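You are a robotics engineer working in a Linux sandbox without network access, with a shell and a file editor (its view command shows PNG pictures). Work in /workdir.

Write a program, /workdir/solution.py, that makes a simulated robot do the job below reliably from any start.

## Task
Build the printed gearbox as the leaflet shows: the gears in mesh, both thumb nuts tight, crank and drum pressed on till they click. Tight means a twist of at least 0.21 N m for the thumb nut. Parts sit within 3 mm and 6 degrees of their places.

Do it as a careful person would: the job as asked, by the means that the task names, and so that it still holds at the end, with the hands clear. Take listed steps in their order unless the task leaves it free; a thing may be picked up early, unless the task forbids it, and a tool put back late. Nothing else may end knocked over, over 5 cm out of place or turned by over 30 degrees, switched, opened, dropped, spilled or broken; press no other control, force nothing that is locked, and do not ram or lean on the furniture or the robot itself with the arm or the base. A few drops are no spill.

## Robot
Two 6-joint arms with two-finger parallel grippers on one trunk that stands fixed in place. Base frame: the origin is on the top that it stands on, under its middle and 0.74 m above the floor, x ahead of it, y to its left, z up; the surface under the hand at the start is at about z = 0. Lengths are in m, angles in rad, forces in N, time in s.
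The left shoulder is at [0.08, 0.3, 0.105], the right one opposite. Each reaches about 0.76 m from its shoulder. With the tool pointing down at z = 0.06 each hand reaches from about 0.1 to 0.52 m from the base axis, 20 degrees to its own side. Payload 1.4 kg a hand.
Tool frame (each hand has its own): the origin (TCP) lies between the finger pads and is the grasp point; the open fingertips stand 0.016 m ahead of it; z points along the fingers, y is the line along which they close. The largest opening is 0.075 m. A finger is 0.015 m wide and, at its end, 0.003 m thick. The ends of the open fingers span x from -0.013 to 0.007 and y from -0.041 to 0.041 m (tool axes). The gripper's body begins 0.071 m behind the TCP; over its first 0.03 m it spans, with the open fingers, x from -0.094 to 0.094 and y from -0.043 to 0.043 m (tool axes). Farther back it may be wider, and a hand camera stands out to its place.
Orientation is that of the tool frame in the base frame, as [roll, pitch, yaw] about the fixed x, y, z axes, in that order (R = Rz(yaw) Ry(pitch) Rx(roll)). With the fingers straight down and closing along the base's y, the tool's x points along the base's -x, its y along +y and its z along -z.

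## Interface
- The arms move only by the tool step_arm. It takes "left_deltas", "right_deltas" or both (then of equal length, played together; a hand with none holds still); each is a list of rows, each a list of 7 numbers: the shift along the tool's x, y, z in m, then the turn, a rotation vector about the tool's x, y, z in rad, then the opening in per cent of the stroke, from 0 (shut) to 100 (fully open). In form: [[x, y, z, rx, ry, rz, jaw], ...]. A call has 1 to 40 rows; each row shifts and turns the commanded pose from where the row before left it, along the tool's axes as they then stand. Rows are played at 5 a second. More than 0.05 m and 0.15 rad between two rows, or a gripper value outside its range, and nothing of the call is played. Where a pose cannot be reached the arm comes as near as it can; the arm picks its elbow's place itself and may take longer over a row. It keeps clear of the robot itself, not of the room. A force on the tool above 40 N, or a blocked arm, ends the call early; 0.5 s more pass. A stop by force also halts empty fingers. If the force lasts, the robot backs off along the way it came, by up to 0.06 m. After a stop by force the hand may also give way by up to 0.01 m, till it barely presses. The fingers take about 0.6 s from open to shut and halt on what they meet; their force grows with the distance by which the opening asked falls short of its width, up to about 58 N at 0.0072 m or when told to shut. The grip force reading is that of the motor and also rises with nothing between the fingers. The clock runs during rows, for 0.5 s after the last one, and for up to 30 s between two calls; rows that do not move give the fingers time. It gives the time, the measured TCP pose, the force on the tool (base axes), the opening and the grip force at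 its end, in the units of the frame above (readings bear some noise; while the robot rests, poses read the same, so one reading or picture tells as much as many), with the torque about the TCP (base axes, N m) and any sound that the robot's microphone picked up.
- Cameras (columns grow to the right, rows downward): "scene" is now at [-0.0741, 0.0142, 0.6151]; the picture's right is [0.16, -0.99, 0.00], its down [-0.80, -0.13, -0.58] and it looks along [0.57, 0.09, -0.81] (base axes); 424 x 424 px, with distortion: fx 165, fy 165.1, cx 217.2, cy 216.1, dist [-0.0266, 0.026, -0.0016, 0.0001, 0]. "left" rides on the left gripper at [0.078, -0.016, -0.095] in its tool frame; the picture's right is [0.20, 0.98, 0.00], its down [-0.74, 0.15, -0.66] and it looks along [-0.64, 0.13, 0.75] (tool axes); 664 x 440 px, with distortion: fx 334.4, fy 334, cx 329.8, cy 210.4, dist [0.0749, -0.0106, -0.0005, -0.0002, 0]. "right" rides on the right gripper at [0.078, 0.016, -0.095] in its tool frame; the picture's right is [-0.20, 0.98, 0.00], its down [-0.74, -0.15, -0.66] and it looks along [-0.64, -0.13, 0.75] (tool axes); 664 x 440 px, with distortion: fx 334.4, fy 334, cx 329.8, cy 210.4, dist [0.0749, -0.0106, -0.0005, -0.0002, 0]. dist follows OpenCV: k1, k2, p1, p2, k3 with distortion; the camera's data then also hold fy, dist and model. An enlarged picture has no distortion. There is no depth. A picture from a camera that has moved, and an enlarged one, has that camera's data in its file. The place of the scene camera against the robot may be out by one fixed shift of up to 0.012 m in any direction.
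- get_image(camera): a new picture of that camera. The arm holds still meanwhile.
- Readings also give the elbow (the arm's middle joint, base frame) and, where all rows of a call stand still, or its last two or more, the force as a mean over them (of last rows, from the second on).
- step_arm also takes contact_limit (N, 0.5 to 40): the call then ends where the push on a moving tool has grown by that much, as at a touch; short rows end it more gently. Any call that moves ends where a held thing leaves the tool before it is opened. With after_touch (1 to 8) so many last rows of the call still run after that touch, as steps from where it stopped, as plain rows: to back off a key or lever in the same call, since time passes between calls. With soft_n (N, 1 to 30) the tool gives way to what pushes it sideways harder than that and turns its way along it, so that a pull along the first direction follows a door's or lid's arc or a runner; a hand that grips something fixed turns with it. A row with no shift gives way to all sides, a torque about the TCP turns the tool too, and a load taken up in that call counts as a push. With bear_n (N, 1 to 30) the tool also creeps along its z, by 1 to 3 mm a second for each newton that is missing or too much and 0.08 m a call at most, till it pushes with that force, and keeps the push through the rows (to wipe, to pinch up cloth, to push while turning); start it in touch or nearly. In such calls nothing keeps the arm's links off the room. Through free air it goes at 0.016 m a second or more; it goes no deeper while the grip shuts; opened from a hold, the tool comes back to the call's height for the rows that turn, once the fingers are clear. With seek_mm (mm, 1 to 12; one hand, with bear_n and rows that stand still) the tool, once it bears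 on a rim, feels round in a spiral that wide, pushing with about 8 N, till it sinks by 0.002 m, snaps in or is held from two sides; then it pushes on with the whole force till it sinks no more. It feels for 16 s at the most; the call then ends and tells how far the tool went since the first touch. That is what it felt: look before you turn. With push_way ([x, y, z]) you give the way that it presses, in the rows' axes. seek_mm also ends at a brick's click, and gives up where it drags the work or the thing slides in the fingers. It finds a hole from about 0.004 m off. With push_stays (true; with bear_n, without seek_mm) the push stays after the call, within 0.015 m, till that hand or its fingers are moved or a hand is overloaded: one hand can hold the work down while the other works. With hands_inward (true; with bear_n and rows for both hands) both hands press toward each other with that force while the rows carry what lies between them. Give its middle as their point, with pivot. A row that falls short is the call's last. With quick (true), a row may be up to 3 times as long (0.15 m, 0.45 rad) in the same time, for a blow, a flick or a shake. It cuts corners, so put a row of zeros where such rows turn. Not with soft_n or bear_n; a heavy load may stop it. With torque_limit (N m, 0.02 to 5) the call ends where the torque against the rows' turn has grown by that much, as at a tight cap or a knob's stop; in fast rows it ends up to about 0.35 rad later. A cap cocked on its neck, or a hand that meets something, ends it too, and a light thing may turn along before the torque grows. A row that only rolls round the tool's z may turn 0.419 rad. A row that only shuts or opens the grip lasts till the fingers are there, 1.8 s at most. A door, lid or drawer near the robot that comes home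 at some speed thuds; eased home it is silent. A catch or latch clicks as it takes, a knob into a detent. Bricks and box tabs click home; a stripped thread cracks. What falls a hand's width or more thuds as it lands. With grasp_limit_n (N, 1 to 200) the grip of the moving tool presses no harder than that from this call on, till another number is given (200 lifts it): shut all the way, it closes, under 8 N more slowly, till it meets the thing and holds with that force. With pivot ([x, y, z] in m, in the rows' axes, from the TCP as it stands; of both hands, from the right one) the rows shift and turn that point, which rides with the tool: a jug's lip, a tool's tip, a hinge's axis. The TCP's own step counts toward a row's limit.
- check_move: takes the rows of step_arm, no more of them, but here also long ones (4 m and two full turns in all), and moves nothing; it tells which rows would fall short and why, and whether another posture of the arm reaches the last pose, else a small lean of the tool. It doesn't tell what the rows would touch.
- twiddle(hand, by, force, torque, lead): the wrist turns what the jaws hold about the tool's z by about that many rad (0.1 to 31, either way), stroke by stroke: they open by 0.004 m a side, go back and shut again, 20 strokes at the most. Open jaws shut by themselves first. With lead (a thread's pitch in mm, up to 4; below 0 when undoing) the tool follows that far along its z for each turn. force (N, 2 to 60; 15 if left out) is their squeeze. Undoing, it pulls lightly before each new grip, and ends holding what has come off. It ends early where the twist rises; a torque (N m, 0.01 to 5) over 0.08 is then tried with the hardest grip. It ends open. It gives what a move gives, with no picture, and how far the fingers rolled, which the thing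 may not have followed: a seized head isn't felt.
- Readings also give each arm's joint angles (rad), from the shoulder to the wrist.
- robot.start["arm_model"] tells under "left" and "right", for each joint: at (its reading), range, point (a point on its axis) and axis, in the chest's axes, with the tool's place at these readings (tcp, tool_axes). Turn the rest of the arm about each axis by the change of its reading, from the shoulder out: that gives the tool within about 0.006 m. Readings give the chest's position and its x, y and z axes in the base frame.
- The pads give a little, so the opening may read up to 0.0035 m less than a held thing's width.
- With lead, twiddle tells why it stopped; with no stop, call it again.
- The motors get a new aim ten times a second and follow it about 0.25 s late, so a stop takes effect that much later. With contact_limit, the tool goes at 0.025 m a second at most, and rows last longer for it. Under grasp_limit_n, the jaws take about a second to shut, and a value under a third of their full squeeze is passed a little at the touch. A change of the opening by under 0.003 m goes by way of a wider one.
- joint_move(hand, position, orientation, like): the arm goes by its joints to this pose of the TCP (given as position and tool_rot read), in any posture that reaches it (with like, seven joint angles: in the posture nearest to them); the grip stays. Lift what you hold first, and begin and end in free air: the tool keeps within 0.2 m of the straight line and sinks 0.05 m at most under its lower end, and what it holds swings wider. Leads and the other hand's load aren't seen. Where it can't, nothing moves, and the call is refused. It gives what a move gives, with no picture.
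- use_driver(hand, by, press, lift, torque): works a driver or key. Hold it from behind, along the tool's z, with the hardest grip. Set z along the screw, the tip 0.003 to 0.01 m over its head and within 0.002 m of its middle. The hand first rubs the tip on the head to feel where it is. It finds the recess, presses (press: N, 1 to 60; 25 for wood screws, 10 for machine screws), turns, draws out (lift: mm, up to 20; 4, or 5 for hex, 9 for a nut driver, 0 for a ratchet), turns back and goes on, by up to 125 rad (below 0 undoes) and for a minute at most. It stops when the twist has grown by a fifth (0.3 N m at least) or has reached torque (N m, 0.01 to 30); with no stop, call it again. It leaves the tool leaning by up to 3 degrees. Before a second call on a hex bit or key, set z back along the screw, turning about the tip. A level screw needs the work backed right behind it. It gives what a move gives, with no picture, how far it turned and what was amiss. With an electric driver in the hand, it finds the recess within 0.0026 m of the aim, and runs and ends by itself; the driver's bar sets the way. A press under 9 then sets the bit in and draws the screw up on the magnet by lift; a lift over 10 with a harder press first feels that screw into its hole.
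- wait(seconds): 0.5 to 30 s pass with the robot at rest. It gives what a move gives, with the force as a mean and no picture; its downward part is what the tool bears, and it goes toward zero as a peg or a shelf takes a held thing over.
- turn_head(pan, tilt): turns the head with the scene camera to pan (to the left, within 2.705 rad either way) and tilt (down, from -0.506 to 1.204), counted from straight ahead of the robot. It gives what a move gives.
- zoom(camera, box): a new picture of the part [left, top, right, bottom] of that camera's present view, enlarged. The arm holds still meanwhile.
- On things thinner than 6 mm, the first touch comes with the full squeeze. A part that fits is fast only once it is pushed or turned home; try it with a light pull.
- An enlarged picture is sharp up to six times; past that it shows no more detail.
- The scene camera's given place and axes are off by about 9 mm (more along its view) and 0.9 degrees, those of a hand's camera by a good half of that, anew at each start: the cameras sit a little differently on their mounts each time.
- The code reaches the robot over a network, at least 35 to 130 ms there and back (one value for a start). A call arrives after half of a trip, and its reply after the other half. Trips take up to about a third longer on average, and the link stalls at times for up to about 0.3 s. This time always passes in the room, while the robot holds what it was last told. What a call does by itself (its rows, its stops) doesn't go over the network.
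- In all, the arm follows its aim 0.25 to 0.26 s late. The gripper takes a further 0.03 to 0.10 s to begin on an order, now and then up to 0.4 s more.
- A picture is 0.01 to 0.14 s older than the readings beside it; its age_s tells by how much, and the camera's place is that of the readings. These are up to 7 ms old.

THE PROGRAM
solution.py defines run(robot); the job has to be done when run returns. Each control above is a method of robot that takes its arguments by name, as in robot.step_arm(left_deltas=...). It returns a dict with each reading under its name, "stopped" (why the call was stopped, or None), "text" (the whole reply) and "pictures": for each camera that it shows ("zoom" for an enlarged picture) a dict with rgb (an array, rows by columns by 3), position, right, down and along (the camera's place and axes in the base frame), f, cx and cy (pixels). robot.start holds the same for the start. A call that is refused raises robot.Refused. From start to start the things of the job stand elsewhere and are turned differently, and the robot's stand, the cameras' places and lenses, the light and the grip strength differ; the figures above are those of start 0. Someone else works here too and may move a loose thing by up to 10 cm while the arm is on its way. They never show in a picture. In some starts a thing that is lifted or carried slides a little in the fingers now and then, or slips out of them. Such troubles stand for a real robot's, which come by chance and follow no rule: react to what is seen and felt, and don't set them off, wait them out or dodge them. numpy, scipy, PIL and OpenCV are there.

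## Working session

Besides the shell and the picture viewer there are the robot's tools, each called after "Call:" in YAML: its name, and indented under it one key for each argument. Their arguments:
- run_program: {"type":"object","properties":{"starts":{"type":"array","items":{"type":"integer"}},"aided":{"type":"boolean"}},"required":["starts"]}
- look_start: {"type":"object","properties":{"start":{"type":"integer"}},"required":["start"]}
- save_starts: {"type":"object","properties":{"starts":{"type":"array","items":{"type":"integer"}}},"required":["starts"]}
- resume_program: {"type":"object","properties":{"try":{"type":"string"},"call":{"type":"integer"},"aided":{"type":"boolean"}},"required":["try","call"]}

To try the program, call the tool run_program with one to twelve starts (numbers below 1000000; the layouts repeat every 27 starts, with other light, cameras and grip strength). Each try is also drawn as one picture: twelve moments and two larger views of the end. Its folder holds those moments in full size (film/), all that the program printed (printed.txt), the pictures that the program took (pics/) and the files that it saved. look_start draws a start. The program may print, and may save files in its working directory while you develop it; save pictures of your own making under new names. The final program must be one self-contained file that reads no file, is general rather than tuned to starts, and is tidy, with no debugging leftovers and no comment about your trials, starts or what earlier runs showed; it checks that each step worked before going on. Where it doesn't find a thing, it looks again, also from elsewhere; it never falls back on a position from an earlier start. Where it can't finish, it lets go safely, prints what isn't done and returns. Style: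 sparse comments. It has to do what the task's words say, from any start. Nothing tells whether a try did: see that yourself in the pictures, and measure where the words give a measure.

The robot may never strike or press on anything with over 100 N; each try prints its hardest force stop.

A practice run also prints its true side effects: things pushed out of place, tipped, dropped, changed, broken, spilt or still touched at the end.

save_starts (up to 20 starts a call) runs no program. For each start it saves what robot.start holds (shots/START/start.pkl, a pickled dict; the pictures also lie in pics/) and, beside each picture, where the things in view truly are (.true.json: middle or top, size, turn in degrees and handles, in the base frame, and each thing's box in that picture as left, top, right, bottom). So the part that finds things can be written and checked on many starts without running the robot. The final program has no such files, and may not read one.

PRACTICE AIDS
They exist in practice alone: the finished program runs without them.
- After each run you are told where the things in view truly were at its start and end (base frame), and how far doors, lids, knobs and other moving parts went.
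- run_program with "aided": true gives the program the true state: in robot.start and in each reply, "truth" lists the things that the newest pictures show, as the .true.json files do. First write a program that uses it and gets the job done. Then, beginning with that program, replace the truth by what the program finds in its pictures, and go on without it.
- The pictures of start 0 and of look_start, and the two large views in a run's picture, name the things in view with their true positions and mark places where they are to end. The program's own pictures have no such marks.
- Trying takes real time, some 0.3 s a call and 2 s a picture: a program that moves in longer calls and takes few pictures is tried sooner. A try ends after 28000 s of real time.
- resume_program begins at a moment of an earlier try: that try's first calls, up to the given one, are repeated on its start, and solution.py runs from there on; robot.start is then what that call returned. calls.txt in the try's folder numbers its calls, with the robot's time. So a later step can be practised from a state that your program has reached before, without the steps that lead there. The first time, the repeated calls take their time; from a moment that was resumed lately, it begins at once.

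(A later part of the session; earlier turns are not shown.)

```bash
cd /workdir && cat src/i_job.py src/j_build.py
```

```text
WHEELS, PINION_PHASE = ('double gear', 'output gear'), {'input pinion': 0., 'double gear': 9 * DEG}
SNAPPING = ('crank', 'winding drum')
RELAY = 5.
# after: what it costs to bring the part to its seat in each of the grasps.
Plan = namedtuple('Plan', 'cost arm part hold tilt way after')


def lift_of(step):
    """How far above its seat a part first meets what it goes on."""
    return (68 if step.kind in ('cover', *SNAPPING) else TOPS[step.spot]) - step.height


class Picker(Surveyor):
    """Takes parts from the table."""

    def driver(self):
        return [part for part in self.built if part.kind in PINION_PHASE][-1]

    def seat_poses(self, step):
        spins = {'cover': np.array([0, np.pi]), 'crank': np.zeros(1)}.get(step.kind, YAWS)
        if step.kind in WHEELS:
            # A gap of the wheel has to face a tooth of the pinion that drives it.
            spins = (9 + 18 * np.arange(20)) * DEG - (yaw_of(self.driver().T) + PINION_PHASE[self.driver().kind]) / 2
        return self.base @ flat(*SPOTS.get(step.spot, (0, 0)), step.height, spins)

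    def pick_costs(self, arm, part, hold, tilt):
        """Ways down to a part, each as the grasp and two poses above it, and their costs."""
        G, askew = rescue_grasps(part, hold, tilt) if part.needs_rescue else (part.T @ grasps(part.kind, tilt), 0)
        top = np.ptp(apply(part.T, SHAPES[part.kind].vertices)[:, 2]) - (1.5 if part.needs_rescue else hold.height)
        ways = np.stack([G @ flat(0, 0, -back) for back in (0, top / 2 + 4, top + 22)], 1)
        costs = self.costs(arm, ways, self.obstacles(arm, part), hold.width + (12 if part.astray else 18))
        if part.needs_rescue:
            balls, body = hand_balls(hold.width + 3, arm.eye[:3, 3]), [block(flat(x, 0), 0, 0, r, z, 0) for x, r, z in COLUMNS[part.kind]]
            costs[clearance(body, apply(inv(part.T) @ ways[:, :2], balls[:, :3]), balls[:, 3]).min(1) < -1] = np.inf
            costs += np.maximum(askew / DEG - 20, 0) / 10 + 10 * (askew / DEG > 42 + RIGHTS_ITSELF[part.kind]) + part.holds(tilt).index(hold)
        return ways, costs

    def place_costs(self, arm, grasp, step):
        seats, lift = self.seat_poses(step), lift_of(step) + 11
        ways = np.stack([shifted(seats @ grasp, UP * up) for up in (3.5, lift / 2, lift)], 1)
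        cost = self.costs(arm, ways, self.obstacles(arm), HOLDS[step.kind].width + 8) + 2 * (1 - self.view_of_base(arm, ways[:, 2])) ** 2
        tilt = lean_of(-grasp)
        return seats, ways, cost + np.exp((tilt / DEG - 26) / 4) + 2 * RELAY * (tilt > STEEP and step.kind in STEEP_HOLDS)

    def onward(self, arm, step, tilt):
        """What it costs to bring a part to its seat in each grasp, at worst by way of the table."""
        tried = grasps(step.kind, tilt)[:None if step.kind == 'crank' and abs(tilt) < STEEP else 1]
        return np.minimum([self.place_costs(arm, grasp, step)[2].min() for grasp in tried], RELAY) + 5 * tilt ** 2

    def plan(self, parts, step, onward):
        """The easiest pick of one of the parts; onward keeps what has been worked out."""
        best = Plan(np.inf, *[None] * 6)
        for tilt, arm, part in product(TILTS, self.arms, parts):
            if not part.needs_rescue and 5 * tilt ** 2 < best.cost and (arm, tilt) not in onward:
                onward[arm, tilt] = self.onward(arm, step, tilt)
            after = RELAY if part.needs_rescue else onward.get((arm, tilt), np.inf)
            for hold in part.holds(tilt) * int(np.min(after) < best.cost):
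                ways, costs = self.pick_costs(arm, part, hold, tilt)
                costs += after
                if costs.min() < best.cost:
                    best = Plan(costs.min(), arm, part, hold, tilt, ways[costs.argmin()], after)
        return best

    def fetch(self, step):
        """Picks up a fallen part of this kind, else the one that is easiest to bring to its seat; gives the arm that holds it."""
        for astray in (True, False):
            plan = self.plan([part for part in self.loose if part.kind == step.kind and part.astray == astray], step, {})
            if plan.arm:
                log('STEP', *step[:2], plan.arm.name, 'cost', float(plan.cost), 'tilt', plan.tilt / DEG, plan.hold[:3], pz(plan.part.T), 'ASTRAY' * bool(astray))  #DEV
                with self.trying(plan.arm, plan.way[0]):
                    self.pick(*plan)
                return plan.arm
        self.stale = True
        raise Trouble(f'no {step.kind} is in reach')

    def pick(self, cost, arm, part, hold, tilt, way, after):
        kind, blocks, hover = part.kind, self.obstacles(arm, part), arm.chain.solve(way[-1])
        arm.opening = opening = hold.width + (12 if part.astray else 18)
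        above = self.rise(arm, hover, blocks)[-1]
        if self.leeway(arm, hover, blocks, opening) < 25 and self.in_view(arm, arm.chain.forward(above), part.middle[None]):
            self.travel(arm, above, way[::-2])
            if self.sight_part(arm, part) > 25:
                raise NoWay(f'the {kind} has been moved')
        self.travel(arm, way[-1], way[:1])
        for look in range(5):
            moved = self.sight_part(arm, part)
            if moved > 25:
                raise NoWay(f'the {kind} has been moved')
            ways, costs = self.pick_costs(arm, part, hold, tilt)
            costs += after + 4 * np.linalg.norm(ways[:, 0, :3, :3] - arm.T[:3, :3], axis=(1, 2)) ** 2
            grasp, near, hover = ways[costs.argmin()]
            if costs.min() > cost + 8:
                raise NoWay(f'the {kind} cannot be taken this way')
            if look and moved < 2.5:
                break
            arm.line(hover @ flat(0, 0, 10), speed=15)
        arm.line(near, grasp, speed=10)
        arm.settle(grasp, PAD)
        log('  grasp miss', apply(inv(grasp), apply(arm.T, PAD)) - PAD)  #DEV
        arm.grip(0)
        log('  gap', float(arm.gap), 'of', hold.width)  #DEV
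        if not hold.width - 5 < arm.gap < hold.width + 3:
            arm.grip(opening)
            arm.line(hover, speed=15)
            raise Trouble(f'the fingers missed the {kind}')
        self.loose.remove(part)
        H = inv(arm.T) @ part.T
        H = shifted(H, (0, -apply(H, (hold.x, 0, hold.height))[1], 0))
        arm.held = Part(kind, right_way_up(kind, H, -UP), astray=part.astray)
        arm.line(shifted(arm.T, UP * 4), shifted(arm.T, UP * 30) if part.astray else hover, speed=15)

    def sight_held(self, arm):
        """Finds how the part lies in the fingers; tells whether it was seen."""
        part = arm.held
        view = arm.look(middle_of(part.kind, arm.T @ part.T), SHAPES[part.kind].radius + 12)
        T = arm.T @ part.T
        if part.kind == 'cover':
            fit = fit_plate(view, SHAPES['cover'], T, (2, 3, 1, 3, 1.5, 2))
        else:
            slides = np.array([(0, 0, 0), (0, 0, 4), (0, 0, -4), (0, 0, 8), (0, 0, -8), (4, 0, 0), (-4, 0, 0)]) @ arm.T[:3, :3].T
            fit = locate(view, part.kind, T, (2, 2, 8, 2, 2, 2), 3, slides)
        snap('held', view, fit)  #DEV
        log('  held', part.kind, 'share', fit.share, 'n', int(fit.count), 'support', fit.support, 'moved', twist(inv(T) @ fit.T) / np.repeat([DEG, 1], 3), 'lean', lean_of(fit.T) / DEG, truth(part.kind, middle_of(part.kind, fit.T)))  #DEV
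        if fit.share > .4:
            part.T = inv(arm.T) @ fit.T
        return fit.share > .4

    def set_down(self, arm, step):
        """Puts the held part, as nearly upright as may be, on a free patch of the table from where it can be brought to its seat."""
        kind, grasp, blocks = arm.held.kind, inv(arm.held.T), self.obstacles(arm)
        cells = self.room.cells(SHAPES[kind].radius + 12)[0]
        room = clearance(blocks, cells[:, None] + 4 * UP, SHAPES[kind].radius)
        ease = np.min([((np.linalg.norm(cells[:, :2] - other.chain.foot, axis=1) - 290) / 90) ** 2 + self.onward(other, step, 0).min() for other in self.arms], 0)
        ease += np.where(room > 12, 4 * np.exp(-room / 20), np.inf)
        best, options = np.argsort(ease)[:24], []
        leans = [lean for lean in (6, 13, 20, 28, 36, 45, 54) if lean <= RIGHTS_ITSELF.get(kind, 0)] + [90, 100]
        for lean in [0] + [lean for lean in leans if grasp[2, 2] > -.8 and lean * DEG < lean_of(-grasp)]:
            rest = resting(kind, rot(unit(np.cross(UP, grasp[:3, 2])) * lean * DEG))
            rests = np.concatenate([flat(*cell[:2], 0, YAWS[::2]) for cell in cells[best]]) @ rest
            ways = np.stack([shifted(rests @ grasp, UP * lift) for lift in (0, 35)], 1)
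            costs = self.costs(arm, ways, blocks, arm.gap + 10) + np.repeat(ease[best], len(YAWS[::2])) + lean / 5
            options += [(cost, Part(kind, T if lean > 60 else upright(T, 0), astray=lean > 60), T, way) for cost, T, way in zip(costs, rests, ways) if cost < np.inf]
        if not options:
            raise Trouble(f'there is no room for the {kind}')
        onward = {}
        cost, part, T, way = min(sorted(options, key=lambda o: o[0])[:30], key=lambda o: o[0] + min(self.plan([o[1]], step, onward).cost, 30))
        log('SET DOWN', kind, pz(T), 'cost', float(cost), 'tool tilt', lean_of(-way[0]) / DEG)  #DEV
        with self.trying(arm, way[0]):
            self.travel(arm, way[1], way[:1])
        self.sight_held(arm)
        goal = T @ inv(arm.held.T)
        arm.line(shifted(goal, UP * 8), speed=10)
        arm.line(shifted(goal, UP * -3), speed=6, free=False)
        self.loose.append(part)
        if part.astray:
            self.mislay(part, self.loose)
        arm.grip(arm.gap + 20)
        arm.line(shifted(arm.T, UP * 3) @ flat(0, 0, -35), speed=15, free=False)

    def holder(self):
        return next((arm for arm in self.arms if arm.held), None)


# Where a hole may lie from where it was seen.
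MISSES = box(np.arange(-4, 4.1, .5), np.arange(-4, 4.1, .5), [0])


def within_play(offsets):
    return np.exp(-(np.linalg.norm(offsets[..., :2], axis=-1) / 1.25) ** 4)


class Job(Picker):
    """Puts the parts on the base."""

    def place(self, arm, step):
        kind, lift = step.kind, lift_of(step)
        seats, ways, costs = self.place_costs(arm, inv(arm.held.T), step)
        if costs.min() > RELAY + 1 or arm.held.needs_rescue:
            return self.set_down(arm, step)
        seat, way = inv(self.base) @ seats[costs.argmin()], ways[costs.argmin()]
        lookout, planned = way[2], arm.held.T
        if kind == 'cover':
            sides = np.array([[shifted(way[2], self.base[:3, 1] * side)] for side in (-60, 60)])
            lookout = sides[self.costs(arm, sides, self.obstacles(arm), None).argmin(), 0]
        with self.trying(arm, way[0]):
            self.travel(arm, lookout, way[:1])
            if not self.sight_held(arm):
                self.set_down(arm, step)
                raise Trouble(f'the {kind} was not well held')
            if np.abs(twist(inv(planned) @ arm.held.T) / (.1, .1, 1, 4, 4, 4)).max() > 1:
                return
            base = self.sight_base(arm, arm.look())
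            if kind in WHEELS:
                self.sight_seated(arm, self.driver(), base, [0])
                seat = inv(self.base) @ min(self.seat_poses(step), key=lambda T: abs(yaw_of(inv(self.base @ seat) @ T)))
            DEV['seat'] = seat  #DEV
            held, part, goal = arm.held, Part(kind, seat, step.spot), base @ seat @ inv(arm.held.T)
            with suppress(Dropped):
                goal = self.insert(arm, goal, lift)
            arm.grip(HOLDS[kind].width + 8)
            self.built.append(part)
            arm.line(shifted(goal, UP * (lift + 10)), speed=15, free=False)
            arm.regain()
            height = self.check(arm, part, [0, 7, lift])
            if height > 3.8:
                arm.line(shifted(goal, UP * height), speed=10)
                arm.grip(0)
                if abs(arm.gap - HOLDS[kind].width + 1) < 4:
                    arm.held = held
                    self.built.pop()
                else:
                    arm.grip(HOLDS[kind].width + 8)
                    self.mislay(part, self.built)
                arm.line(shifted(goal, UP * (lift + 10)), speed=10, free=False)
                raise Trouble(f'the {kind} does not sit right')

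    def insert(self, arm, goal, lift):
        """Brings the held part down on its pin. Where it catches, it is lifted and tried a little aside. Gives the tool's pose."""
        kind, tip = arm.held.kind, arm.held.T[:3, 3]
        if kind == 'thumb nut':
            # It sinks too little to go by sight, so the top of the post is felt first.
            aside = shifted(goal, 4.5 * unit(goal[:3, 1] * (1, 1, 0)))
            arm.line(shifted(aside, UP * (lift + 4)), speed=10)
            goal = shifted(goal, UP * np.clip(self.press(arm, aside, -2) - lift, -3, 3))
            arm.line(shifted(aside, UP * (lift + 6)), speed=10, free=False)
        odds = (1 + (MISSES ** 2).sum(1) / 3) ** -2.5
        turns = {'cover': .5, **dict.fromkeys(WHEELS, 4.5)}.get(kind, 0) * DEG * np.array([0, 0, 0, 1, -1, 2, 0, -2, 0])
        for turn in turns:
            aim = shifted(spun(goal, apply(goal, tip), turn), MISSES[(within_play(MISSES[:, None] - MISSES) @ odds).argmax()])
            arm.line(shifted(aim, UP * (lift + 6)), speed=10)
            arm.line(shifted(aim, UP * (lift + 2.5)), speed=10)
            arm.settle(shifted(aim, UP * (lift + 2.5)), tip, .7, 3)
            tried = apply(arm.T, tip) - apply(goal, tip)
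            log('  over', tried, 'aim', apply(aim, tip) - apply(goal, tip), float(turn / DEG))  #DEV
            if DEV.get('aided') and odds.max() == 1: arm.look(); log('  true', truth(kind, middle_of(kind, arm.T @ arm.held.T)), truth('base', middle_of('base', goal @ arm.held.T @ inv(DEV['seat']))))  #DEV
            height = self.lower(arm, aim, lift)
            if height is None:
                return aim
            odds *= 1 - .9 * within_play(MISSES - tried) * (height > lift - 5)
            arm.line(shifted(aim, UP * (lift + 8)), speed=10, free=False)
        raise Trouble(f'the {kind} does not go on')

    @staticmethod
    def press(arm, goal, level, by=()):
        """Sends the tool down to a level above goal; tells at which height it stands, allowing for the arm's flex."""
        arm.line(*by, shifted(goal, UP * level), speed=6, free=False)
        lag = (apply(arm.T, PAD) - apply(goal, PAD))[2] - level
        log('  lower' if not len(by) else '  twisted', float(level), 'height', float(level + lag + .35 * max(lag, 0)), apply(arm.T, PAD) - apply(goal, PAD), 'F', arm.force)  #DEV
        return level + lag + .35 * max(lag, 0)

    def lower(self, arm, goal, lift):
        """Lets the held part down from just over its pin; gives the height at which it stuck, if it did."""
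        kind, seat = arm.held.kind, apply(goal, arm.held.T[:3, 3])
        arm.heard = ''
        for k, level in enumerate([*np.arange(lift - 6.5, 3, -12), -2.5]):
            limit = max(level + 3.2, 2.5 if kind == 'thumb nut' else 3.3)
            height = self.press(arm, goal, level)
            if height > limit and k and kind not in ('cover', *SNAPPING):
                swings = spun(shifted(goal, UP * level), seat, np.array([-8, 8] if kind in WHEELS else [-15, 15]) * DEG)
                height = self.press(arm, goal, level, swings[arm.margin(arm.chain.solve(swings)) > .02])
            if height > limit and not (k and kind in SNAPPING):
                return height
        for depth in (5, 8) * (kind in SNAPPING):
            if re.search('snap|click', arm.heard):
                return None
            height = self.press(arm, goal, -depth)
        return height if height > limit else None

    def sight_seated(self, arm, part, base, heights):
        """How far above its seat a part on the base is seen, if at all. Its turn is noted."""
        T = base @ part.T
        view = arm.look(middle_of(part.kind, T), SHAPES[part.kind].radius + 22)
        if arm.held:
            view.hide(SHAPES[arm.held.kind].hulls, arm.T @ arm.held.T, 6)
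        for other in self.built[self.built.index(part) + 1:]:
            view.hide([v for v, *_ in shade(other.kind)], base @ other.T, 3)
        fit = locate(view, part.kind, T, (.6, .6, 10, 1, 1, 3), 3, np.outer(heights, UP))
        snap('seated', view, fit)  #DEV
        log('  seated', part.kind, 'share', fit.share, 'n', int(fit.count), 'off', twist(inv(T) @ fit.T) / np.repeat([DEG, 1], 3), 'yawsd', float(fit.cover[2, 2] ** .5 / DEG), truth(part.kind, middle_of(part.kind, T)))  #DEV
        if fit.share > .5 and fit.cover[2, 2] < DEG ** 2:
            part.T = part.T @ flat(0, 0, 0, yaw_of(inv(T) @ fit.T))
        if fit.share > .35:
            return (inv(T) @ fit.T)[2, 3]

    def check(self, arm, part, heights):
        """How far above its seat the newest part is. If it is not to be seen, also from elsewhere, it counts as fallen."""
        for roll in (None, .9, -.9):
            with suppress(Trouble):
                base = self.sight_base(arm, arm.look()) if roll is None else self.overlook(arm, 115, part.T[0, 3], roll)
                height = self.sight_seated(arm, part, base, heights)
                if height is not None and (roll is None or height < 3.8):
                    return height
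        self.mislay(part, self.built)
        raise Trouble(f'the {part.kind} is not on its seat')

    def strokes(self, arm, nut, tilt):
        """The longest run of grasps, clockwise round a nut, that this arm can pass through, and its cost."""
        seat = self.base @ flat(*SPOTS[nut.spot], 55)
        G = spun(seat @ grasps(nut.kind, tilt)[0], seat[:3, 3], np.arange(120) * 6 * DEG)
        costs = np.tile(self.costs(arm, np.stack([G[:60], shifted(G[:60], UP * 28)], 1), self.obstacles(arm, nut), 38), 2)
        run = max(np.split(np.arange(120), np.nonzero(costs > costs.min() + 2)[0]), key=len)[1:41]
        return (costs[run].mean() + 5 * tilt ** 2 + (12 / len(run)) ** 2 if len(run) > 8 else np.inf), arm, G[run]

    def tighten(self, nut):
        """Screws a nut down stroke by stroke till it is tight."""
        cost, arm, arc = min((self.strokes(arm, nut, tilt) for tilt in TILTS[:8] for arm in self.arms), key=lambda plan: plan[0])
        if cost == np.inf:
            raise Trouble('the thumb nut is out of reach')
        log('TIGHTEN', nut.spot, arm.name, 'cost', float(cost), 'arc', 6 * len(arc), 'tilt', lean_of(-arc[0]) / DEG)  #DEV
        middle = len(arc) // 2
        with self.trying(arm, arc[middle]):
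            arm.opening = 40
            self.travel(arm, shifted(arc[middle], UP * 28), arc[middle:middle + 1])
            arc = self.sight_base(arm, arm.look()) @ inv(self.base) @ arc
            arm.line(shifted(arc[middle], UP * 2.5), speed=10)
            first, last = (self.barred(arm, arm.chain.solve(half)) for half in (arc[middle::-1], arc[middle:]))
            if len(arc) - first - last < 9:
                raise NoWay('the thumb nut cannot be turned from here')
            try:
                tight = self.screw(arm, arc[first:len(arc) - last], middle - first)
            finally:
                arm.grip(38)
                arm.line(shifted(arm.T, UP * 28), speed=15, free=False)
                arm.regain()
            nut.T = flat(*SPOTS[nut.spot], 54)
            if self.check(arm, nut, [0, 3.5, 7]) > 3.3 or not tight:
                raise Trouble('the thumb nut does not screw down')

    def screw(self, arm, arc, at):
        """Makes strokes along the arc; tells whether the nut got tight."""
        idle, turned, limit = [], 0, .24
        while turned < 9 * 360:
            arm.grip(38)
            arm.line(*shifted(arc[at::-1], UP * 2.5), spin=.145)
            arm.grip(0)
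            if not 23 < arm.gap < 31:
                break
            try:
                arm.line(*shifted(arc[1:-3], UP * np.linspace(2, 0, len(arc) - 4)[:, None]), spin=.13, free=False, torque_limit=limit)
                idle.append(arm.torque[2])
                at = len(arc) - 4
            except Stopped as stop:
                at = np.linalg.norm((arc - arm.T)[:, :3, :3], axis=(1, 2)).argmin()
                if 'torque' not in str(stop):
                    raise
                at, tight = self.snug(arm, arc, at, max(.45, np.median(idle or 0) + .35))
                log('  snug', int(turned + 6 * at), DEV.pop('snug', ''))  #DEV
                if tight:
                    return True
                limit = min(limit + .05, .4)
            turned += 6 * at
            log('  stroke', int(turned), 'Tz %.2f' % arm.torque[2], 'F', arm.force, 'miss', apply(arm.T, PAD) - apply(arc[at], PAD), 'gap', float(arm.gap))  #DEV
        return False

    @staticmethod
    def snug(arm, arc, at, torque):
        """Turns on by small steps till the twist is there; tells where it ended and whether it is."""
        for at in range(at + 1, min(at + 5, len(arc))):
            for T in between(arc[at - 1], arc[at], 3)[1:]:
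                arm.line(T, speed=6, free=False)
                DEV.setdefault('snug', []).append(float(arm.torque[2]))  #DEV
                if arm.torque[2] > torque:
                    return at, True
        return at, False

    def mount(self, step):
        """Brings a step as far as it goes in one try; tells whether it is done."""
        index = STEPS.index(step)
        if self.stale:
            self.survey()
        for part in [part for part in self.loose if part.kind == step.kind and part.astray]:
            seat = min(self.seat_poses(step), key=lambda T: np.linalg.norm(T - part.T))
            if len(self.built) == index and np.abs((seat - part.T)[:3, 2:] / (.1, 3.5)).max() < 1:
                self.loose.remove(part)
                self.built.append(Part(step.kind, inv(self.base) @ seat, step.spot))
        if len(self.built) == index:
            try:
                self.place(self.holder() or self.fetch(step), step)
            except Dropped as drop:
                self.stale, self.accident = True, drop.place
                raise
        if len(self.built) > index and step.kind == 'thumb nut':
            self.tighten(self.built[-1])
        return len(self.built) > index

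    def retire(self, step):
        """Puts down what is still held and takes the hands clear."""
        arm = self.holder()
        if arm:
            self.set_down(arm, step)
        for arm in self.arms * bool(self.room):
            self.travel(arm, SALUTE)


def run(robot):
    robot = Spy(robot)  #DEV
    job, to_do = Job(robot), list(STEPS)
    DEV['job'], DEV['aided'] = job, bool(DEV['truth'])  #DEV
    try:
        job.persist(job.begin)
        while to_do:
            keep_job(job)  #DEV
            job.persist(job.mount, to_do[0])
            del to_do[0]
        print('The gearbox is built.')
    except Trouble as trouble:
        print(f'Given up: {trouble}. Not done:', ', '.join(f'{step.kind} on {step.spot}' for step in to_do))
    try:
        job.persist(job.retire, (to_do or STEPS)[0])
    except Trouble as trouble:
        print(f'The hands are not clear: {trouble}.')
    log('DONE' if not to_do else 'FAILED', 'real', time.time() - DEV['start'])  #DEV
    DEV['truth'] = []; job.head.look(apply(job.base, (0, 0, 40)), 170); log('truth', DEV['truth'])  #DEV
```

```bash
cd /workdir && cat src/b_vision.py; cat dev/z_dev.py; cat dev/lib.py dev/ed.py dev/x18.py
```

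```text
# The log chroma (R/G, B/G) of each material against that of the table.
HUES = {'grey': (-.11, .21), 'yellow': (.10, -.93), 'brass': (.15, -.58), 'orange': (.58, -.60),
        'green': (-.75, -.30), 'blue': (-.52, .73)}
COLOURS = ['table', 'white', 'black', *HUES]


def ramp(x, low, high):
    return np.clip((x - low) / (high - low), 0, 1)


def sample(image, P):
    P = P.astype(np.float32)
    return cv2.remap(image, P[..., 0], P[..., 1], cv2.INTER_LINEAR, borderMode=cv2.BORDER_REPLICATE)


def camera_of(picture):
    axes = np.array([picture['right'], picture['down'], picture['along']]).T
    return pose(np.array(picture['position']) * 1e3, Rotation.from_matrix(axes).as_matrix())


def log_colours(rgb):
    log = np.log(cv2.GaussianBlur(rgb.astype(np.float32), (0, 0), 1) + 4)
    return log[..., [0, 2]] - log[..., 1:2], log.mean(2)


def table_chroma(picture):
    """The colour that the table has for this camera."""
    X = apply(inv(camera_of(picture)), box(np.arange(120, 480, 5), np.arange(-380, 400, 5), [0]))
    P = X[:, :2] / np.maximum(X[:, 2:], 5) * picture['f'] + (picture['cx'], picture['cy'])
    chroma = sample(log_colours(picture['rgb'])[0], P[None, ((P > 0) & (P < picture['rgb'].shape[1::-1])).all(1)])[0]
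    greyness = chroma @ HUES['grey']
    mode = np.median(chroma[greyness < np.median(greyness)], 0)
    for width in (.1, .06, .04):
        near = np.linalg.norm(chroma - mode, axis=1) < width
        mode = chroma[near].mean(0) if near.any() else mode
    return mode


class View:
    """An undistorted picture, the pose of its camera, and the pixels that are of no use."""

    def __init__(self, picture, table):
        self.rgb, self.f, self.centre = picture['rgb'], picture['f'], np.array([picture['cx'], picture['cy']])
        self.camera, self.size = camera_of(picture), np.array(self.rgb.shape[1::-1])
        self.sharp = cv2.GaussianBlur(self.rgb.astype(np.float32), (0, 0), .6)
        chroma, level = log_colours(self.rgb)
        few = chroma[::5, ::5].reshape(-1, 2)
        for _ in range(2):
            near = np.linalg.norm(few - table, axis=1) < .05
            table = few[near].mean(0) if near.mean() > .08 else table
        self.chroma, self.maps = chroma - table, {}
        weight = self.colour('table')
        mean = float((weight * level).sum() / weight.sum()) if weight.mean() > .02 else 4.5
        for blur in (14, 4):
            small = [cv2.GaussianBlur(cv2.resize(a, None, fx=.125, fy=.125, interpolation=cv2.INTER_AREA), (0, 0), blur)
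                     for a in (weight * level, weight)]
            self.level = level - cv2.resize((small[0] + .02 * mean) / (small[1] + .02), tuple(map(int, self.size)))
            weight = weight * (self.level > -.45)
        self.blind = np.zeros(self.rgb.shape[:2], np.uint8)

    def colour(self, name):
        """How well each pixel matches a material, from 0 to 1."""
        if name not in self.maps:
            if name == 'table':
                p = ramp(np.linalg.norm(self.chroma, axis=2), .16, .09)
            elif name == 'white':
                along = self.chroma @ unit(np.float32(HUES['grey']))
                p = ramp(along, .05, .12) * ramp(np.linalg.norm(self.chroma - np.float32(HUES['grey']), axis=2), .3, .22) * ramp(self.level, -.9, -.6)
            elif name == 'black':
                p = ramp(np.linalg.norm(self.chroma - np.float32(HUES['grey']) * .7, axis=2), .45, .3) * ramp(self.level - .2 * (1 - self.colour('table')), -.45, -.75)
            else:
                hue = np.float32(HUES[name])
                along = self.chroma @ unit(hue)
                across = np.abs(self.chroma @ unit(hue[::-1] * np.float32([1, -1])))
                size = np.linalg.norm(hue)
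                p = ramp(along, .3 * size, .65 * size) * ramp(across - .3 * along, .12, .04)
                if name == 'grey':
                    p = p * ramp(along, .6, .45)
            self.maps[name] = p.astype(np.float32)
        return self.maps[name]

    def project(self, X):
        return X[..., :2] / np.maximum(X[..., 2:], 5) * self.f + self.centre

    def pixel(self, X):
        return self.project(apply(inv(self.camera), X))

    def scale(self, X):
        """Pixels to the mm at a point."""
        return self.f / max(apply(inv(self.camera), X)[2], 50)

    def ground(self, P, z=0.):
        """Where the rays through the pixels P meet the height z."""
        rays = np.concatenate([(P - self.centre) / self.f, np.ones_like(P[..., :1])], -1) @ self.camera[:3, :3].T
        return self.camera[:3, 3] + rays * (z - self.camera[2, 3]) / np.minimum(rays[..., 2:], -1e-3)

    def paint(self, mask, hulls, T, value=1):
        M = inv(self.camera) @ T
        for vertices in hulls:
            X = apply(M, vertices)
            if X[:, 2].max() > 20:
                P = np.round(np.clip(self.project(X), -2e4, 2e4) * 16).astype(np.int32)
                cv2.fillConvexPoly(mask, cv2.convexHull(P), value, shift=4)
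        return mask

    def hide(self, hulls, T, margin):
        """Marks what stands in the way as blind, with a margin in pixels."""
        mask = self.paint(np.zeros_like(self.blind), hulls, T)
        self.blind |= cv2.distanceTransform(1 - mask, cv2.DIST_L2, 3) <= margin

    def hide_balls(self, centres, radii):
        for X, r in zip(apply(inv(self.camera), centres), radii):
            if X[2] > r:
                cv2.circle(self.blind, np.round(self.project(X)).astype(int).tolist(), int(r * self.f * np.linalg.norm(X) / X[2] ** 2), 1, -1)

    def usable(self, P, border=3):
        inside = ((P > border) & (P < self.size - 1 - border)).all(-1)
        x, y = np.moveaxis(np.clip(np.round(P), 0, self.size - 1).astype(int), -1, 0)
        return inside & (self.blind[y, x] == 0)


class Shape:
    """Convex solids (vertices, colour, whether their creases show; None for one that only hides others)
    and flat outlines (points, colour within)."""

    def __init__(self, solids, outlines=()):
        self.solids, self.outlines = list(solids), list(outlines)
        self.hulls = [np.array(s[0], float) for s in self.solids]
        self.colours = np.array([COLOURS.index(s[1]) if s[1] else -1 for s in self.solids])
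        edges, planes = [], []
        for vertices, colour, (_, _, creases) in zip(self.hulls, self.colours, self.solids):
            hull = ConvexHull(vertices)
            planes.append(hull.equations[np.unique(hull.equations.round(3), axis=0, return_index=True)[1]])
            i, k = np.nonzero(hull.neighbors > np.arange(len(hull.neighbors))[:, None])
            n1, n2 = hull.equations[i, :3], hull.equations[hull.neighbors[i, k], :3]
            a, b = vertices[hull.simplices[i, (k + 1) % 3]], vertices[hull.simplices[i, (k + 2) % 3]]
            bend = (n1 * n2).sum(1)
            edges.append(np.c_[a, b, n1, n2, bool(creases) & (bend < .5), np.full(len(a), colour), np.zeros(len(a))][(bend < .99999) & (creases is not None)])
        for points, colour in self.outlines:
            a = np.array(points, float)
            b = np.roll(a, -1, 0)
            out = unit(np.cross(b - a, UP))
            edges.append(np.c_[a, b, UP + 0 * a, out, np.zeros(len(a)), np.full(len(a), COLOURS.index(colour) if colour else -1), np.ones(len(a))])
        self.edges = np.vstack(edges)
        self.planes, self.first = np.vstack(planes).astype(np.float32), np.cumsum([0] + [len(p) for p in planes[:-1]])
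        self.vertices = np.vstack(self.hulls)
        self.middle = (self.vertices.min(0) + self.vertices.max(0)) / 2
        self.radius = np.linalg.norm(self.vertices - self.middle, axis=1).max()
        ways = np.array([(np.cos(a), np.sin(a), z) for a in np.arange(12) * np.pi / 6 for z in (-2, 2)])
        self.outermost = self.vertices[np.unique((self.vertices @ ways.T).argmax(0))]

    def crossing(self, X, eye, shrink):
        """Where each ray from the eye (0) through X (1) enters each solid; infinite for a miss."""
        start = (self.planes[:, :3] @ eye + self.planes[:, 3] + shrink).astype(np.float32)
        slope = (X - eye).astype(np.float32) @ self.planes[:, :3].T
        t = -start / np.where(np.abs(slope) < 1e-9, 1e-9, slope)
        enter = np.maximum.reduceat(np.where(slope < 0, t, -np.inf), self.first, axis=1)
        leave = np.minimum.reduceat(np.where(slope < 0, np.inf, t), self.first, axis=1)
        return np.where(enter < leave, enter, np.inf)

    def marks(self, view, T, spacing):
        """Points on the visible edges, their outward normals across the line of sight, and the colour
        within wherever the edge parts it from another one (else -1)."""
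        M = inv(view.camera) @ T
        eye, e = inv(M)[:3, 3], self.edges
        front = [((eye - e[:, :3]) * e[:, k:k + 3]).sum(1) > 0 for k in (6, 9)]
        rim = np.where(e[:, 14] > 0, front[0], front[0] != front[1])
        keep = rim | (front[0] & front[1] & (e[:, 12] > 0))
        e, rim = e[keep], rim[keep]
        ends = [apply(M, e[:, k:k + 3]) for k in (0, 3)]
        depth = np.maximum(np.maximum(ends[0][:, 2], ends[1][:, 2]), 60)
        length = np.linalg.norm(np.cross(e[:, 3:6] - e[:, :3], unit(e[:, :3] - eye)), axis=1) * view.f / depth
        run = np.r_[0, np.cumsum(length)]
        at = np.interp(np.arange(spacing / 2, run[-1], spacing), run, np.arange(len(run)))
        i = at.astype(int)
        e, rim = e[i], rim[i]
        X = e[:, :3] + (e[:, 3:6] - e[:, :3]) * (at - i)[:, None]
        keep = view.usable(view.project(apply(M, X))) & (apply(M, X)[:, 2] > 30)
        e, rim, X = e[keep], rim[keep], X[keep]
        N = unit(np.cross(e[:, 3:6] - e[:, :3], X - eye))
        N *= np.where((N * (e[:, 9:12] + e[:, 6:9] * (1 - e[:, 14:]))).sum(1) < 0, -1, 1)[:, None]
        keep = self.crossing(X + .1 * N, eye, .08).min(1, initial=np.inf) > 1
        e, rim, X, N = e[keep], rim[keep], X[keep], N[keep]
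        behind = self.crossing(X + .7 * N, eye, 0)
        same = np.isfinite(behind).any(1) & (self.colours[behind.argmin(1)] == e[:, 13])
        return X, N, np.where(rim & (~same | (e[:, 14] > 0)), e[:, 13], -1).astype(int)


def find_edges(view, P, n, colour, reach, by_colour):
    """Looks along the normals n from the pixels P for the best edge; gives its offset and its weight."""
    step = max(.5, reach / 16)
    lag = 2 if by_colour else 1
    pad = 6
    k = step * np.arange(-np.ceil(reach / step) - pad, np.ceil(reach / step) + pad + 1)
    Q = P[:, None] + n[:, None] * k[:, None]
    side = n[:, None, ::-1] * [1, -1] * 1.5
    strip = (sample(view.sharp, Q) + sample(view.sharp, Q + side) + sample(view.sharp, Q - side)) / 3
    ahead = lambda a, d: a[:, pad + d:a.shape[1] - pad + d]
    change = ahead(strip, lag) - ahead(strip, -lag)
    grey = change.mean(2, keepdims=True)
    strength = np.sqrt(grey[..., 0] ** 2 + 1.5 * ((change - grey) ** 2).sum(2))
    light = (ahead(strip, 4) + ahead(strip, -4)).mean(2) / 2 + 20
    score = np.tanh(strength / light / .25)
    for c in set(colour) - {-1}:
        p = sample(view.colour(COLOURS[c]), Q[colour == c])
        drop = np.clip((ahead(p, -6) + ahead(p, -3) - ahead(p, 3) - ahead(p, 6)) / 2, 0, 1)
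        score[colour == c] = drop * (.3 + score[colour == c]) if by_colour else (.25 + drop) * score[colour == c] * 1.5
    if by_colour:
        score[colour < 0] = 0
    k = k[pad:-pad]
    rank = score * (1 + 1e-3 * strength) * np.exp(-.5 * (k / (.8 * reach)) ** 2) * ahead(view.usable(Q), 0)
    if not by_colour:
        rank[:, 1:-1] *= (strength[:, 1:-1] >= strength[:, :-2]) & (strength[:, 1:-1] >= strength[:, 2:])
    j, i = 1 + rank[:, 1:-1].argmax(1), np.arange(len(P))
    a, b, c = (strength[i, j + d] for d in (-1, 0, 1))
    offset = k[j] + step * np.clip(.5 * (a - c) / np.minimum(a - 2 * b + c, -1e-6), -.5, .5)
    return offset, np.minimum(2 * score[i, j], 1) * (rank[i, j] > 0)


class Fit:
    """The pose of a shape in a view, found from a guess by its edges.

    The guess is trusted to sigma: turns about the shape's x, y, z (degrees), then shifts along them.
    reach is how far off, in pixels, the guess may lie."""

    def __init__(self, view, shape, guess, sigma, reach, start=None, spacing=5):
        self.T, self.share, self.count, self.support, self.cover = guess if start is None else start, 0., 0, 0., np.eye(6) * 1e6
        prior = np.diag(1 / (np.array(sigma) * np.repeat([DEG, 1], 3)) ** 2)
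        reaches = [r for r in reach * .62 ** np.arange(12) if r > 3.5] + [3.5, 3, 2.5]
        made = np.inf
        for reach in reaches:
            if reach < made * .45 or reach == 3:
                X, N, colour = shape.marks(view, self.T, spacing * (2 if reach > 8 else 1))
                made = reach
            if len(X) < 12:
                self.share = 0.
                return
            M = inv(view.camera) @ self.T
            P = view.project(apply(M, X))
            n = unit(view.project(apply(M, X + .1 * N)) - P)
            offset, weight = find_edges(view, P, n, colour, reach, reach > 8 and colour.max() >= 0)
            Q = P + n * offset[:, None]
            for scale in np.array([.6, .35, .2, .2]) * reach:
                M = inv(view.camera) @ self.T
                Y = apply(M, X)
                miss = ((Q - view.project(Y)) * n).sum(1)
                push = (np.c_[n, -(n * Y[:, :2]).sum(1) / Y[:, 2]] * view.f / Y[:, 2:]) @ M[:3, :3]
                J = np.c_[np.cross(X, push), push]
                w = weight / (1 + (miss / scale) ** 2) ** 2 / scale ** 2 * min(.5, 40 / len(X))
                H = J.T @ (J * w[:, None]) + prior
                d = np.linalg.solve(H, J.T @ (w * miss) + prior @ twist(inv(self.T) @ guess))
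                self.T = self.T @ untwist(d)
        good = weight * (np.abs(miss) < 1.2)
        outer = colour >= 0 if (colour >= 0).sum() > 10 else colour < 99
        self.share, self.count, self.cover = good[outer].mean(), good.sum(), np.linalg.inv(H)
        borne, offered = (J.T @ (J * w[:, None]) for w in (good, np.ones(len(J))))
        self.support = eigh(borne + 20 * prior, offered + 40 * prior, eigvals_only=True)[0]
        self.X, self.miss, self.weight, self.colour, self.Q, self.n, self.M = X, miss, weight, colour, Q, n, inv(view.camera) @ self.T  #DEV


def match(view, shape, T, colour, radius):
    """Slides the silhouette at T over the picture by up to radius pixels; gives the scores and their pixels."""
    P = view.pixel(apply(T, shape.vertices))
    span = np.ptp(P, axis=0)
    zoom = min(1., 36 / span.min(), 160 / span.max())
    rim = int(np.clip(.16 * span.min() * zoom, 2, 6))
    corner, play = P.min(0) - (rim + 1) / zoom, int(radius * zoom) + 1
    size = (span * zoom + 2 * rim + 4).astype(int)

    def stencil(hulls):
        mask = np.zeros(size[::-1], np.uint8)
        for hull in hulls:
            cv2.fillConvexPoly(mask, cv2.convexHull(np.round((view.pixel(apply(T, hull)) - corner) * zoom * 16).astype(np.int32)), 1, shift=4)
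        return mask

    def contrast(image, inner, outer):
        warp = lambda a: cv2.warpAffine(a, np.c_[np.eye(2) * zoom, play - corner * zoom], tuple(map(int, size + 2 * play)))
        seen = warp(1 - view.blind.astype(np.float32))
        image = warp(cv2.blur(image, (int(1 / zoom) | 1,) * 2)) * seen
        mean = lambda a, mask: cv2.matchTemplate(a, (mask / max(mask.sum(), 1)).astype(np.float32), cv2.TM_CCORR)
        return np.subtract(*[mean(image, mask) / np.maximum(mean(seen, mask), .6) for mask in (inner, outer)])

    mask = stencil(shape.hulls)
    scores = contrast(view.colour(colour), mask, cv2.dilate(mask, cv2.getStructuringElement(cv2.MORPH_ELLIPSE, (2 * rim + 1,) * 2)) - mask)
    if colour == 'white' and T[2, 2] > .9:
        # A white tube hardly stands out from the table, but its bore does from its top.
        bore = shape.outlines[0][0]
        face, hole = stencil([bore * (1.5, 1.5, 1)]) - stencil([bore]), stencil([bore * (.7, .7, 1)])
        scores = np.sqrt(np.clip(scores, 0, 1) * np.clip(contrast(view.level, face, hole) / .55, 0, 1))
    shift = (np.stack(np.meshgrid(*[np.arange(2 * play + 1)] * 2), -1) - play) / zoom
    return scores, view.pixel(apply(T, shape.middle)) + shift
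import time, pickle, os, sys, traceback
np.set_printoptions(precision=1, suppress=True, linewidth=220)
LOG = open('log.txt', 'w')
DEV = dict(t=0., calls=0, pics=0, truth=[], start=time.time())
def log(*a):
    print('[%d %.0fs]' % (DEV['calls'], DEV['t']), *['%.2f' % x if isinstance(x, (float, np.floating)) else x for x in a], file=LOG, flush=True)
def keep(name, obj):
    os.makedirs('keep', exist_ok=True)
    pickle.dump(obj, open('keep/%03d_%s.pkl' % (DEV['calls'], name), 'wb'))
def pz(T):
    return '(%.1f %.1f %.1f yaw %.1f lean %.1f)' % (*T[:3, 3], yaw_of(T) / DEG, lean_of(T) / DEG)
def show(view, fits, scale=1, crop=None, gamma=.7):
    im = cv2.resize((255*(view.rgb/255.)**gamma).astype(np.uint8), None, fx=scale, fy=scale, interpolation=cv2.INTER_CUBIC)
    b = cv2.resize(view.blind, im.shape[1::-1]) > 0; im[b] = im[b] * .7 + np.array([50, 0, 0])
    for f in fits:
        if not hasattr(f, 'X'): continue
        P = view.project(apply(f.M, f.X)) if hasattr(f, 'M') else view.pixel(apply(f.T, f.X))
        for p, m, w, c in zip(P, f.miss, f.weight, f.colour):
            col = (255, 0, 0) if abs(m) > 1.2 or w < .2 else (0, 255, 255) if c >= 0 else (255, 255, 0)
            x, y = np.round((p + .5) * scale - .5).astype(int); im[max(y,0):max(y + 2, 0), max(x,0):max(x + 2, 0)] = col
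    return im
def snap(name, view, *fits):
    os.makedirs('snap', exist_ok=True)
    cv2.imwrite('snap/%03d_%s.jpg' % (DEV['calls'], name.replace(' ', '_')), show(view, [f for f in fits if f is not None])[..., ::-1], [1, 90])
class Spy:
    def __init__(s, robot):
        s.robot, s.start, s.Refused = robot, robot.start, robot.Refused
        DEV['truth'] = robot.start.get('truth', [])
    def __getattr__(s, name):
        def call(**kw):
            r = getattr(s.robot, name)(**kw)
            DEV['calls'] += 1; DEV['t'] = r.get('t', DEV['t']); DEV['reply'] = r
            if r.get('truth'): DEV['truth'] = r['truth']
            if r.get('pictures'):
                os.makedirs('raw', exist_ok=True)
                p = dict(list(r['pictures'].values())[0]); p['rgb'] = cv2.imencode('.png', p['rgb'])[1]
                pickle.dump({**r, 'pictures': p}, open('raw/%03d.pkl' % DEV['calls'], 'wb'))
            extra = [l for l in r['text'].split('\n') if l and not l.startswith(('stopped in', 't:', 'left_', 'right_', 'chest', 'head', 'left joints allow', 'right joints allow', 'stops so far'))]
            if name not in ('zoom', 'check_move') and (extra or r.get('stopped')):
                log('   <', name, {k: v for k, v in kw.items() if 'deltas' not in k}, r.get('stopped'), ' / '.join(extra)[:600])
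            return r
        return call
def truth(kind, near=None):
    name = {'base': 'gearbox base', 'cover': 'gearbox cover'}.get(kind, kind)
    c = [t for t in DEV['truth'] if t['name'] == name]
    if not c: return 'no truth'
    t = min(c, key=lambda t: 0 if near is None else np.linalg.norm(np.array(t['centre']) * 1e3 - near))
    d = np.array(t['centre']) * 1e3
    return 'truth %s%s yaw %s tilt %s' % (d, '' if near is None else ' err %s' % (near - d), t.get('yaw'), t.get('tilt'))

class JobPickler(pickle.Pickler):
    def persistent_id(s, o):
        if isinstance(o, Spy): return 'spy'
        if isinstance(o, type) and globals().get(o.__name__) is o and o.__module__ == __name__: return o.__name__
def keep_job(job, name='job'):
    os.makedirs('keep', exist_ok=True)
    for c in [job.head, *job.arms]:
        c.lens = {k: (np.broadcast_to(np.uint8(0), v.shape) if k == 'rgb' else v) for k, v in c.lens.items()}
    JobPickler(open('keep/%03d_%s.pkl' % (DEV['calls'], name), 'wb')).dump(job)
def load_job(spy, run, call, name='job'):
    import glob
    class U(pickle.Unpickler):
        def persistent_load(s, k): return spy if k == 'spy' else globals()[k]
    DEV['calls'] = call
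    return U(open(glob.glob('/workdir/runs/%s/keep/%03d_%s.pkl' % (run, call, name))[0], 'rb')).load()
import os, glob
os.environ['OMP_NUM_THREADS']='1'; os.environ['OPENBLAS_NUM_THREADS']='1'
for _f in sorted(glob.glob('/workdir/src/[a-y]_*.py')): exec(compile(open(_f).read(), _f, 'exec'))
from shots import load, pic, mont
import pickle, time, sys
np.set_printoptions(precision=2, suppress=True, linewidth=200)
RUNS=['007_start1','007_start6','007_start8','008_start3','008_start12','008_start13','008_start16']
def show(view, fits, scale=1, crop=None, gamma=.7):
    im = cv2.resize((255*(view.rgb/255.)**gamma).astype(np.uint8), None, fx=scale, fy=scale, interpolation=cv2.INTER_CUBIC)
    b = cv2.resize(view.blind, im.shape[1::-1]) > 0; im[b] = im[b] * .7 + np.array([50, 0, 0])
    allp=[]
    for f in fits:
        if not hasattr(f, 'X'): continue
        P = view.pixel(apply(f.T, f.X)); allp.append(P)
        for p, m, w, c in zip(P, f.miss, f.weight, f.colour):
            col = (255, 0, 0) if abs(m) > 1.2 or w < .2 else (0, 255, 255) if c >= 0 else (255, 255, 0)
            x, y = np.round((p + .5) * scale - .5).astype(int); im[max(y,0):y + 2, max(x,0):x + 2] = col
    if crop and allp:
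        P = np.vstack(allp) * scale; c = (P.min(0) + P.max(0)) / 2
        im = cv2.getRectSubPix(im, (crop, crop), (float(int(c[0])), float(int(c[1]))))
    return im
def undist(p):
    if 'dist' not in p: return p
    K=np.array([[p['f'],0,p['cx']],[0,p['fy'],p['cy']],[0,0,1]]);K2=K.copy();K2[1,1]=p['f']
    q={k:v for k,v in p.items() if k!='dist'}; q['rgb']=cv2.undistort(p['rgb'],K,np.array(p['dist'],float),None,K2); return q
def raw(run, n):
    r = pickle.load(open(f'/workdir/runs/{run}/raw/{n:03d}.pkl', 'rb')); p = r['pictures']; p['rgb'] = cv2.imdecode(p['rgb'], 1); r['pictures'] = {'zoom': p}; return r
def load_job(run, call=None):
    class R: start=pickle.load(open('/workdir/shots/0/start.pkl','rb'))
    class U(pickle.Unpickler):
        def persistent_load(s, k): return R if k == 'spy' else globals().get(k, Job)
    fs=sorted(glob.glob(f'/workdir/runs/{run}/keep/*_job.pkl')); ns=[int(f.split('/')[-1][:3]) for f in fs]
    k=max([i for i,n in enumerate(ns) if call is None or n<=call] or [0])
    return U(open(fs[k],'rb')).load()
def hand_view(job, run, n, name):
    p=raw(run,n)['pictures']['zoom']; arm=job.arms[name=='right']
    q=arm.chain.solve(camera_of(p)@inv(arm.mount)); arm.angles=q; arm.slack=0*q; v=View(p,np.float32(arm.table)); v.camera=arm.camera
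    return arm,v
def log(*a): pass
def snap(*a): pass
def truth(*a): return ''
def pz(T): return '(%.1f %.1f %.1f yaw %.1f lean %.1f)' % (*T[:3, 3], yaw_of(T) / DEG, lean_of(T) / DEG)
DEV={}
def sub(p, *pairs):
    p='/workdir/'+p; s=open(p).read()
    for a,b in pairs:
        assert s.count(a)==1,(p,a,s.count(a))
        s=s.replace(a,b)
    open(p,'w').write(s)
def between(p, start, end, new):
    """replaces from start up to (not including) end; end None = to the end of the file"""
    p='/workdir/'+p; s=open(p).read(); assert s.count(start)==1,(p,start,s.count(start))
    i=s.index(start); j=len(s) if end is None else s.index(end,i+1)
    open(p,'w').write(s[:i]+new+s[j:])
class Recovered(Exception): pass
RNG = np.random.default_rng()
class Dropper(Job):
    drop = False
    def travel(self, arm, goal, then=()):
        if not (self.drop and arm.held): return super().travel(arm, goal, then)
        kind = arm.held.kind
        def play(poses, **options):
            del arm.play
            n = max(min(int(RNG.integers(5, 13)), len(poses) - 2), 1)
            rows, arm.command = arm.rows(poses[:n + 2])
            for r in rows[n:]: r[6] = min(100., (arm.gap + 8) / .75)
            arm.read(self.robot.step_arm(**{arm.name + '_deltas': rows}))
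            self.drop = False
            log('DROPPED', kind, 'at', pz(arm.T))
            arm.play([arm.command]); arm.play([arm.command])
            raise Stopped('not dropped')
        arm.play = play
        try: return super().travel(arm, goal, then)
        finally: arm.__dict__.pop('play', None)
class DropJob(Dropper):
    def driver(self): return Part('input pinion', np.eye(4))
    def sight_seated(self, *a): return 0
    def insert(self, arm, goal, lift): raise Recovered
    def plan(self, parts, step, onward):
        if not self.drop: parts = [p for p in parts if not any(np.linalg.norm((p.T - o.T)[:2, 3]) < 12 for o in self.spare)]
        return super().plan(parts, step, onward)
    def fetch(self, step):
        first = self.drop; arm = super().fetch(step)
        if first: self.spare = [p for p in self.loose if p.kind == step.kind]
        return arm
def run(robot):
    robot = Spy(robot); job = DropJob(robot); DEV['job'], DEV['aided'], DEV['collect'] = job, False, True
    job.persist(job.begin)
    kinds = [k for k in dict.fromkeys(s.kind for s in STEPS) if k != 'cover']; RNG.shuffle(kinds); res = []
    for kind in kinds:
        step = next(s for s in STEPS if s.kind == kind); job.drop = True; job.spare = []
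        def attempt():
            keep_job(job); job.mount(STEPS[0] if 0 else step); return False
        job.built = []
        globals()['STEPS'] = type('L', (list,), dict(index=lambda s, x: 0))(STEPS)
        try: job.persist(attempt, patience=46)
        except Recovered: res.append(kind + ' OK'); log('RECOVERED', kind)
        except Trouble as t:
            res.append(kind + ' FAILED ' + str(t)); log('LOST', kind, t, truth(kind, job.accident))
            if kind in job.missing(): job.loose.append(Part(kind, flat(-900, 0)))
        job.drop = False
        try:
            if job.holder(): job.persist(job.set_down, job.holder(), step)
        except Trouble as t: log('cannot set down', t); break
        job.shunned = []
    log('RESULT', res); print(res)
```

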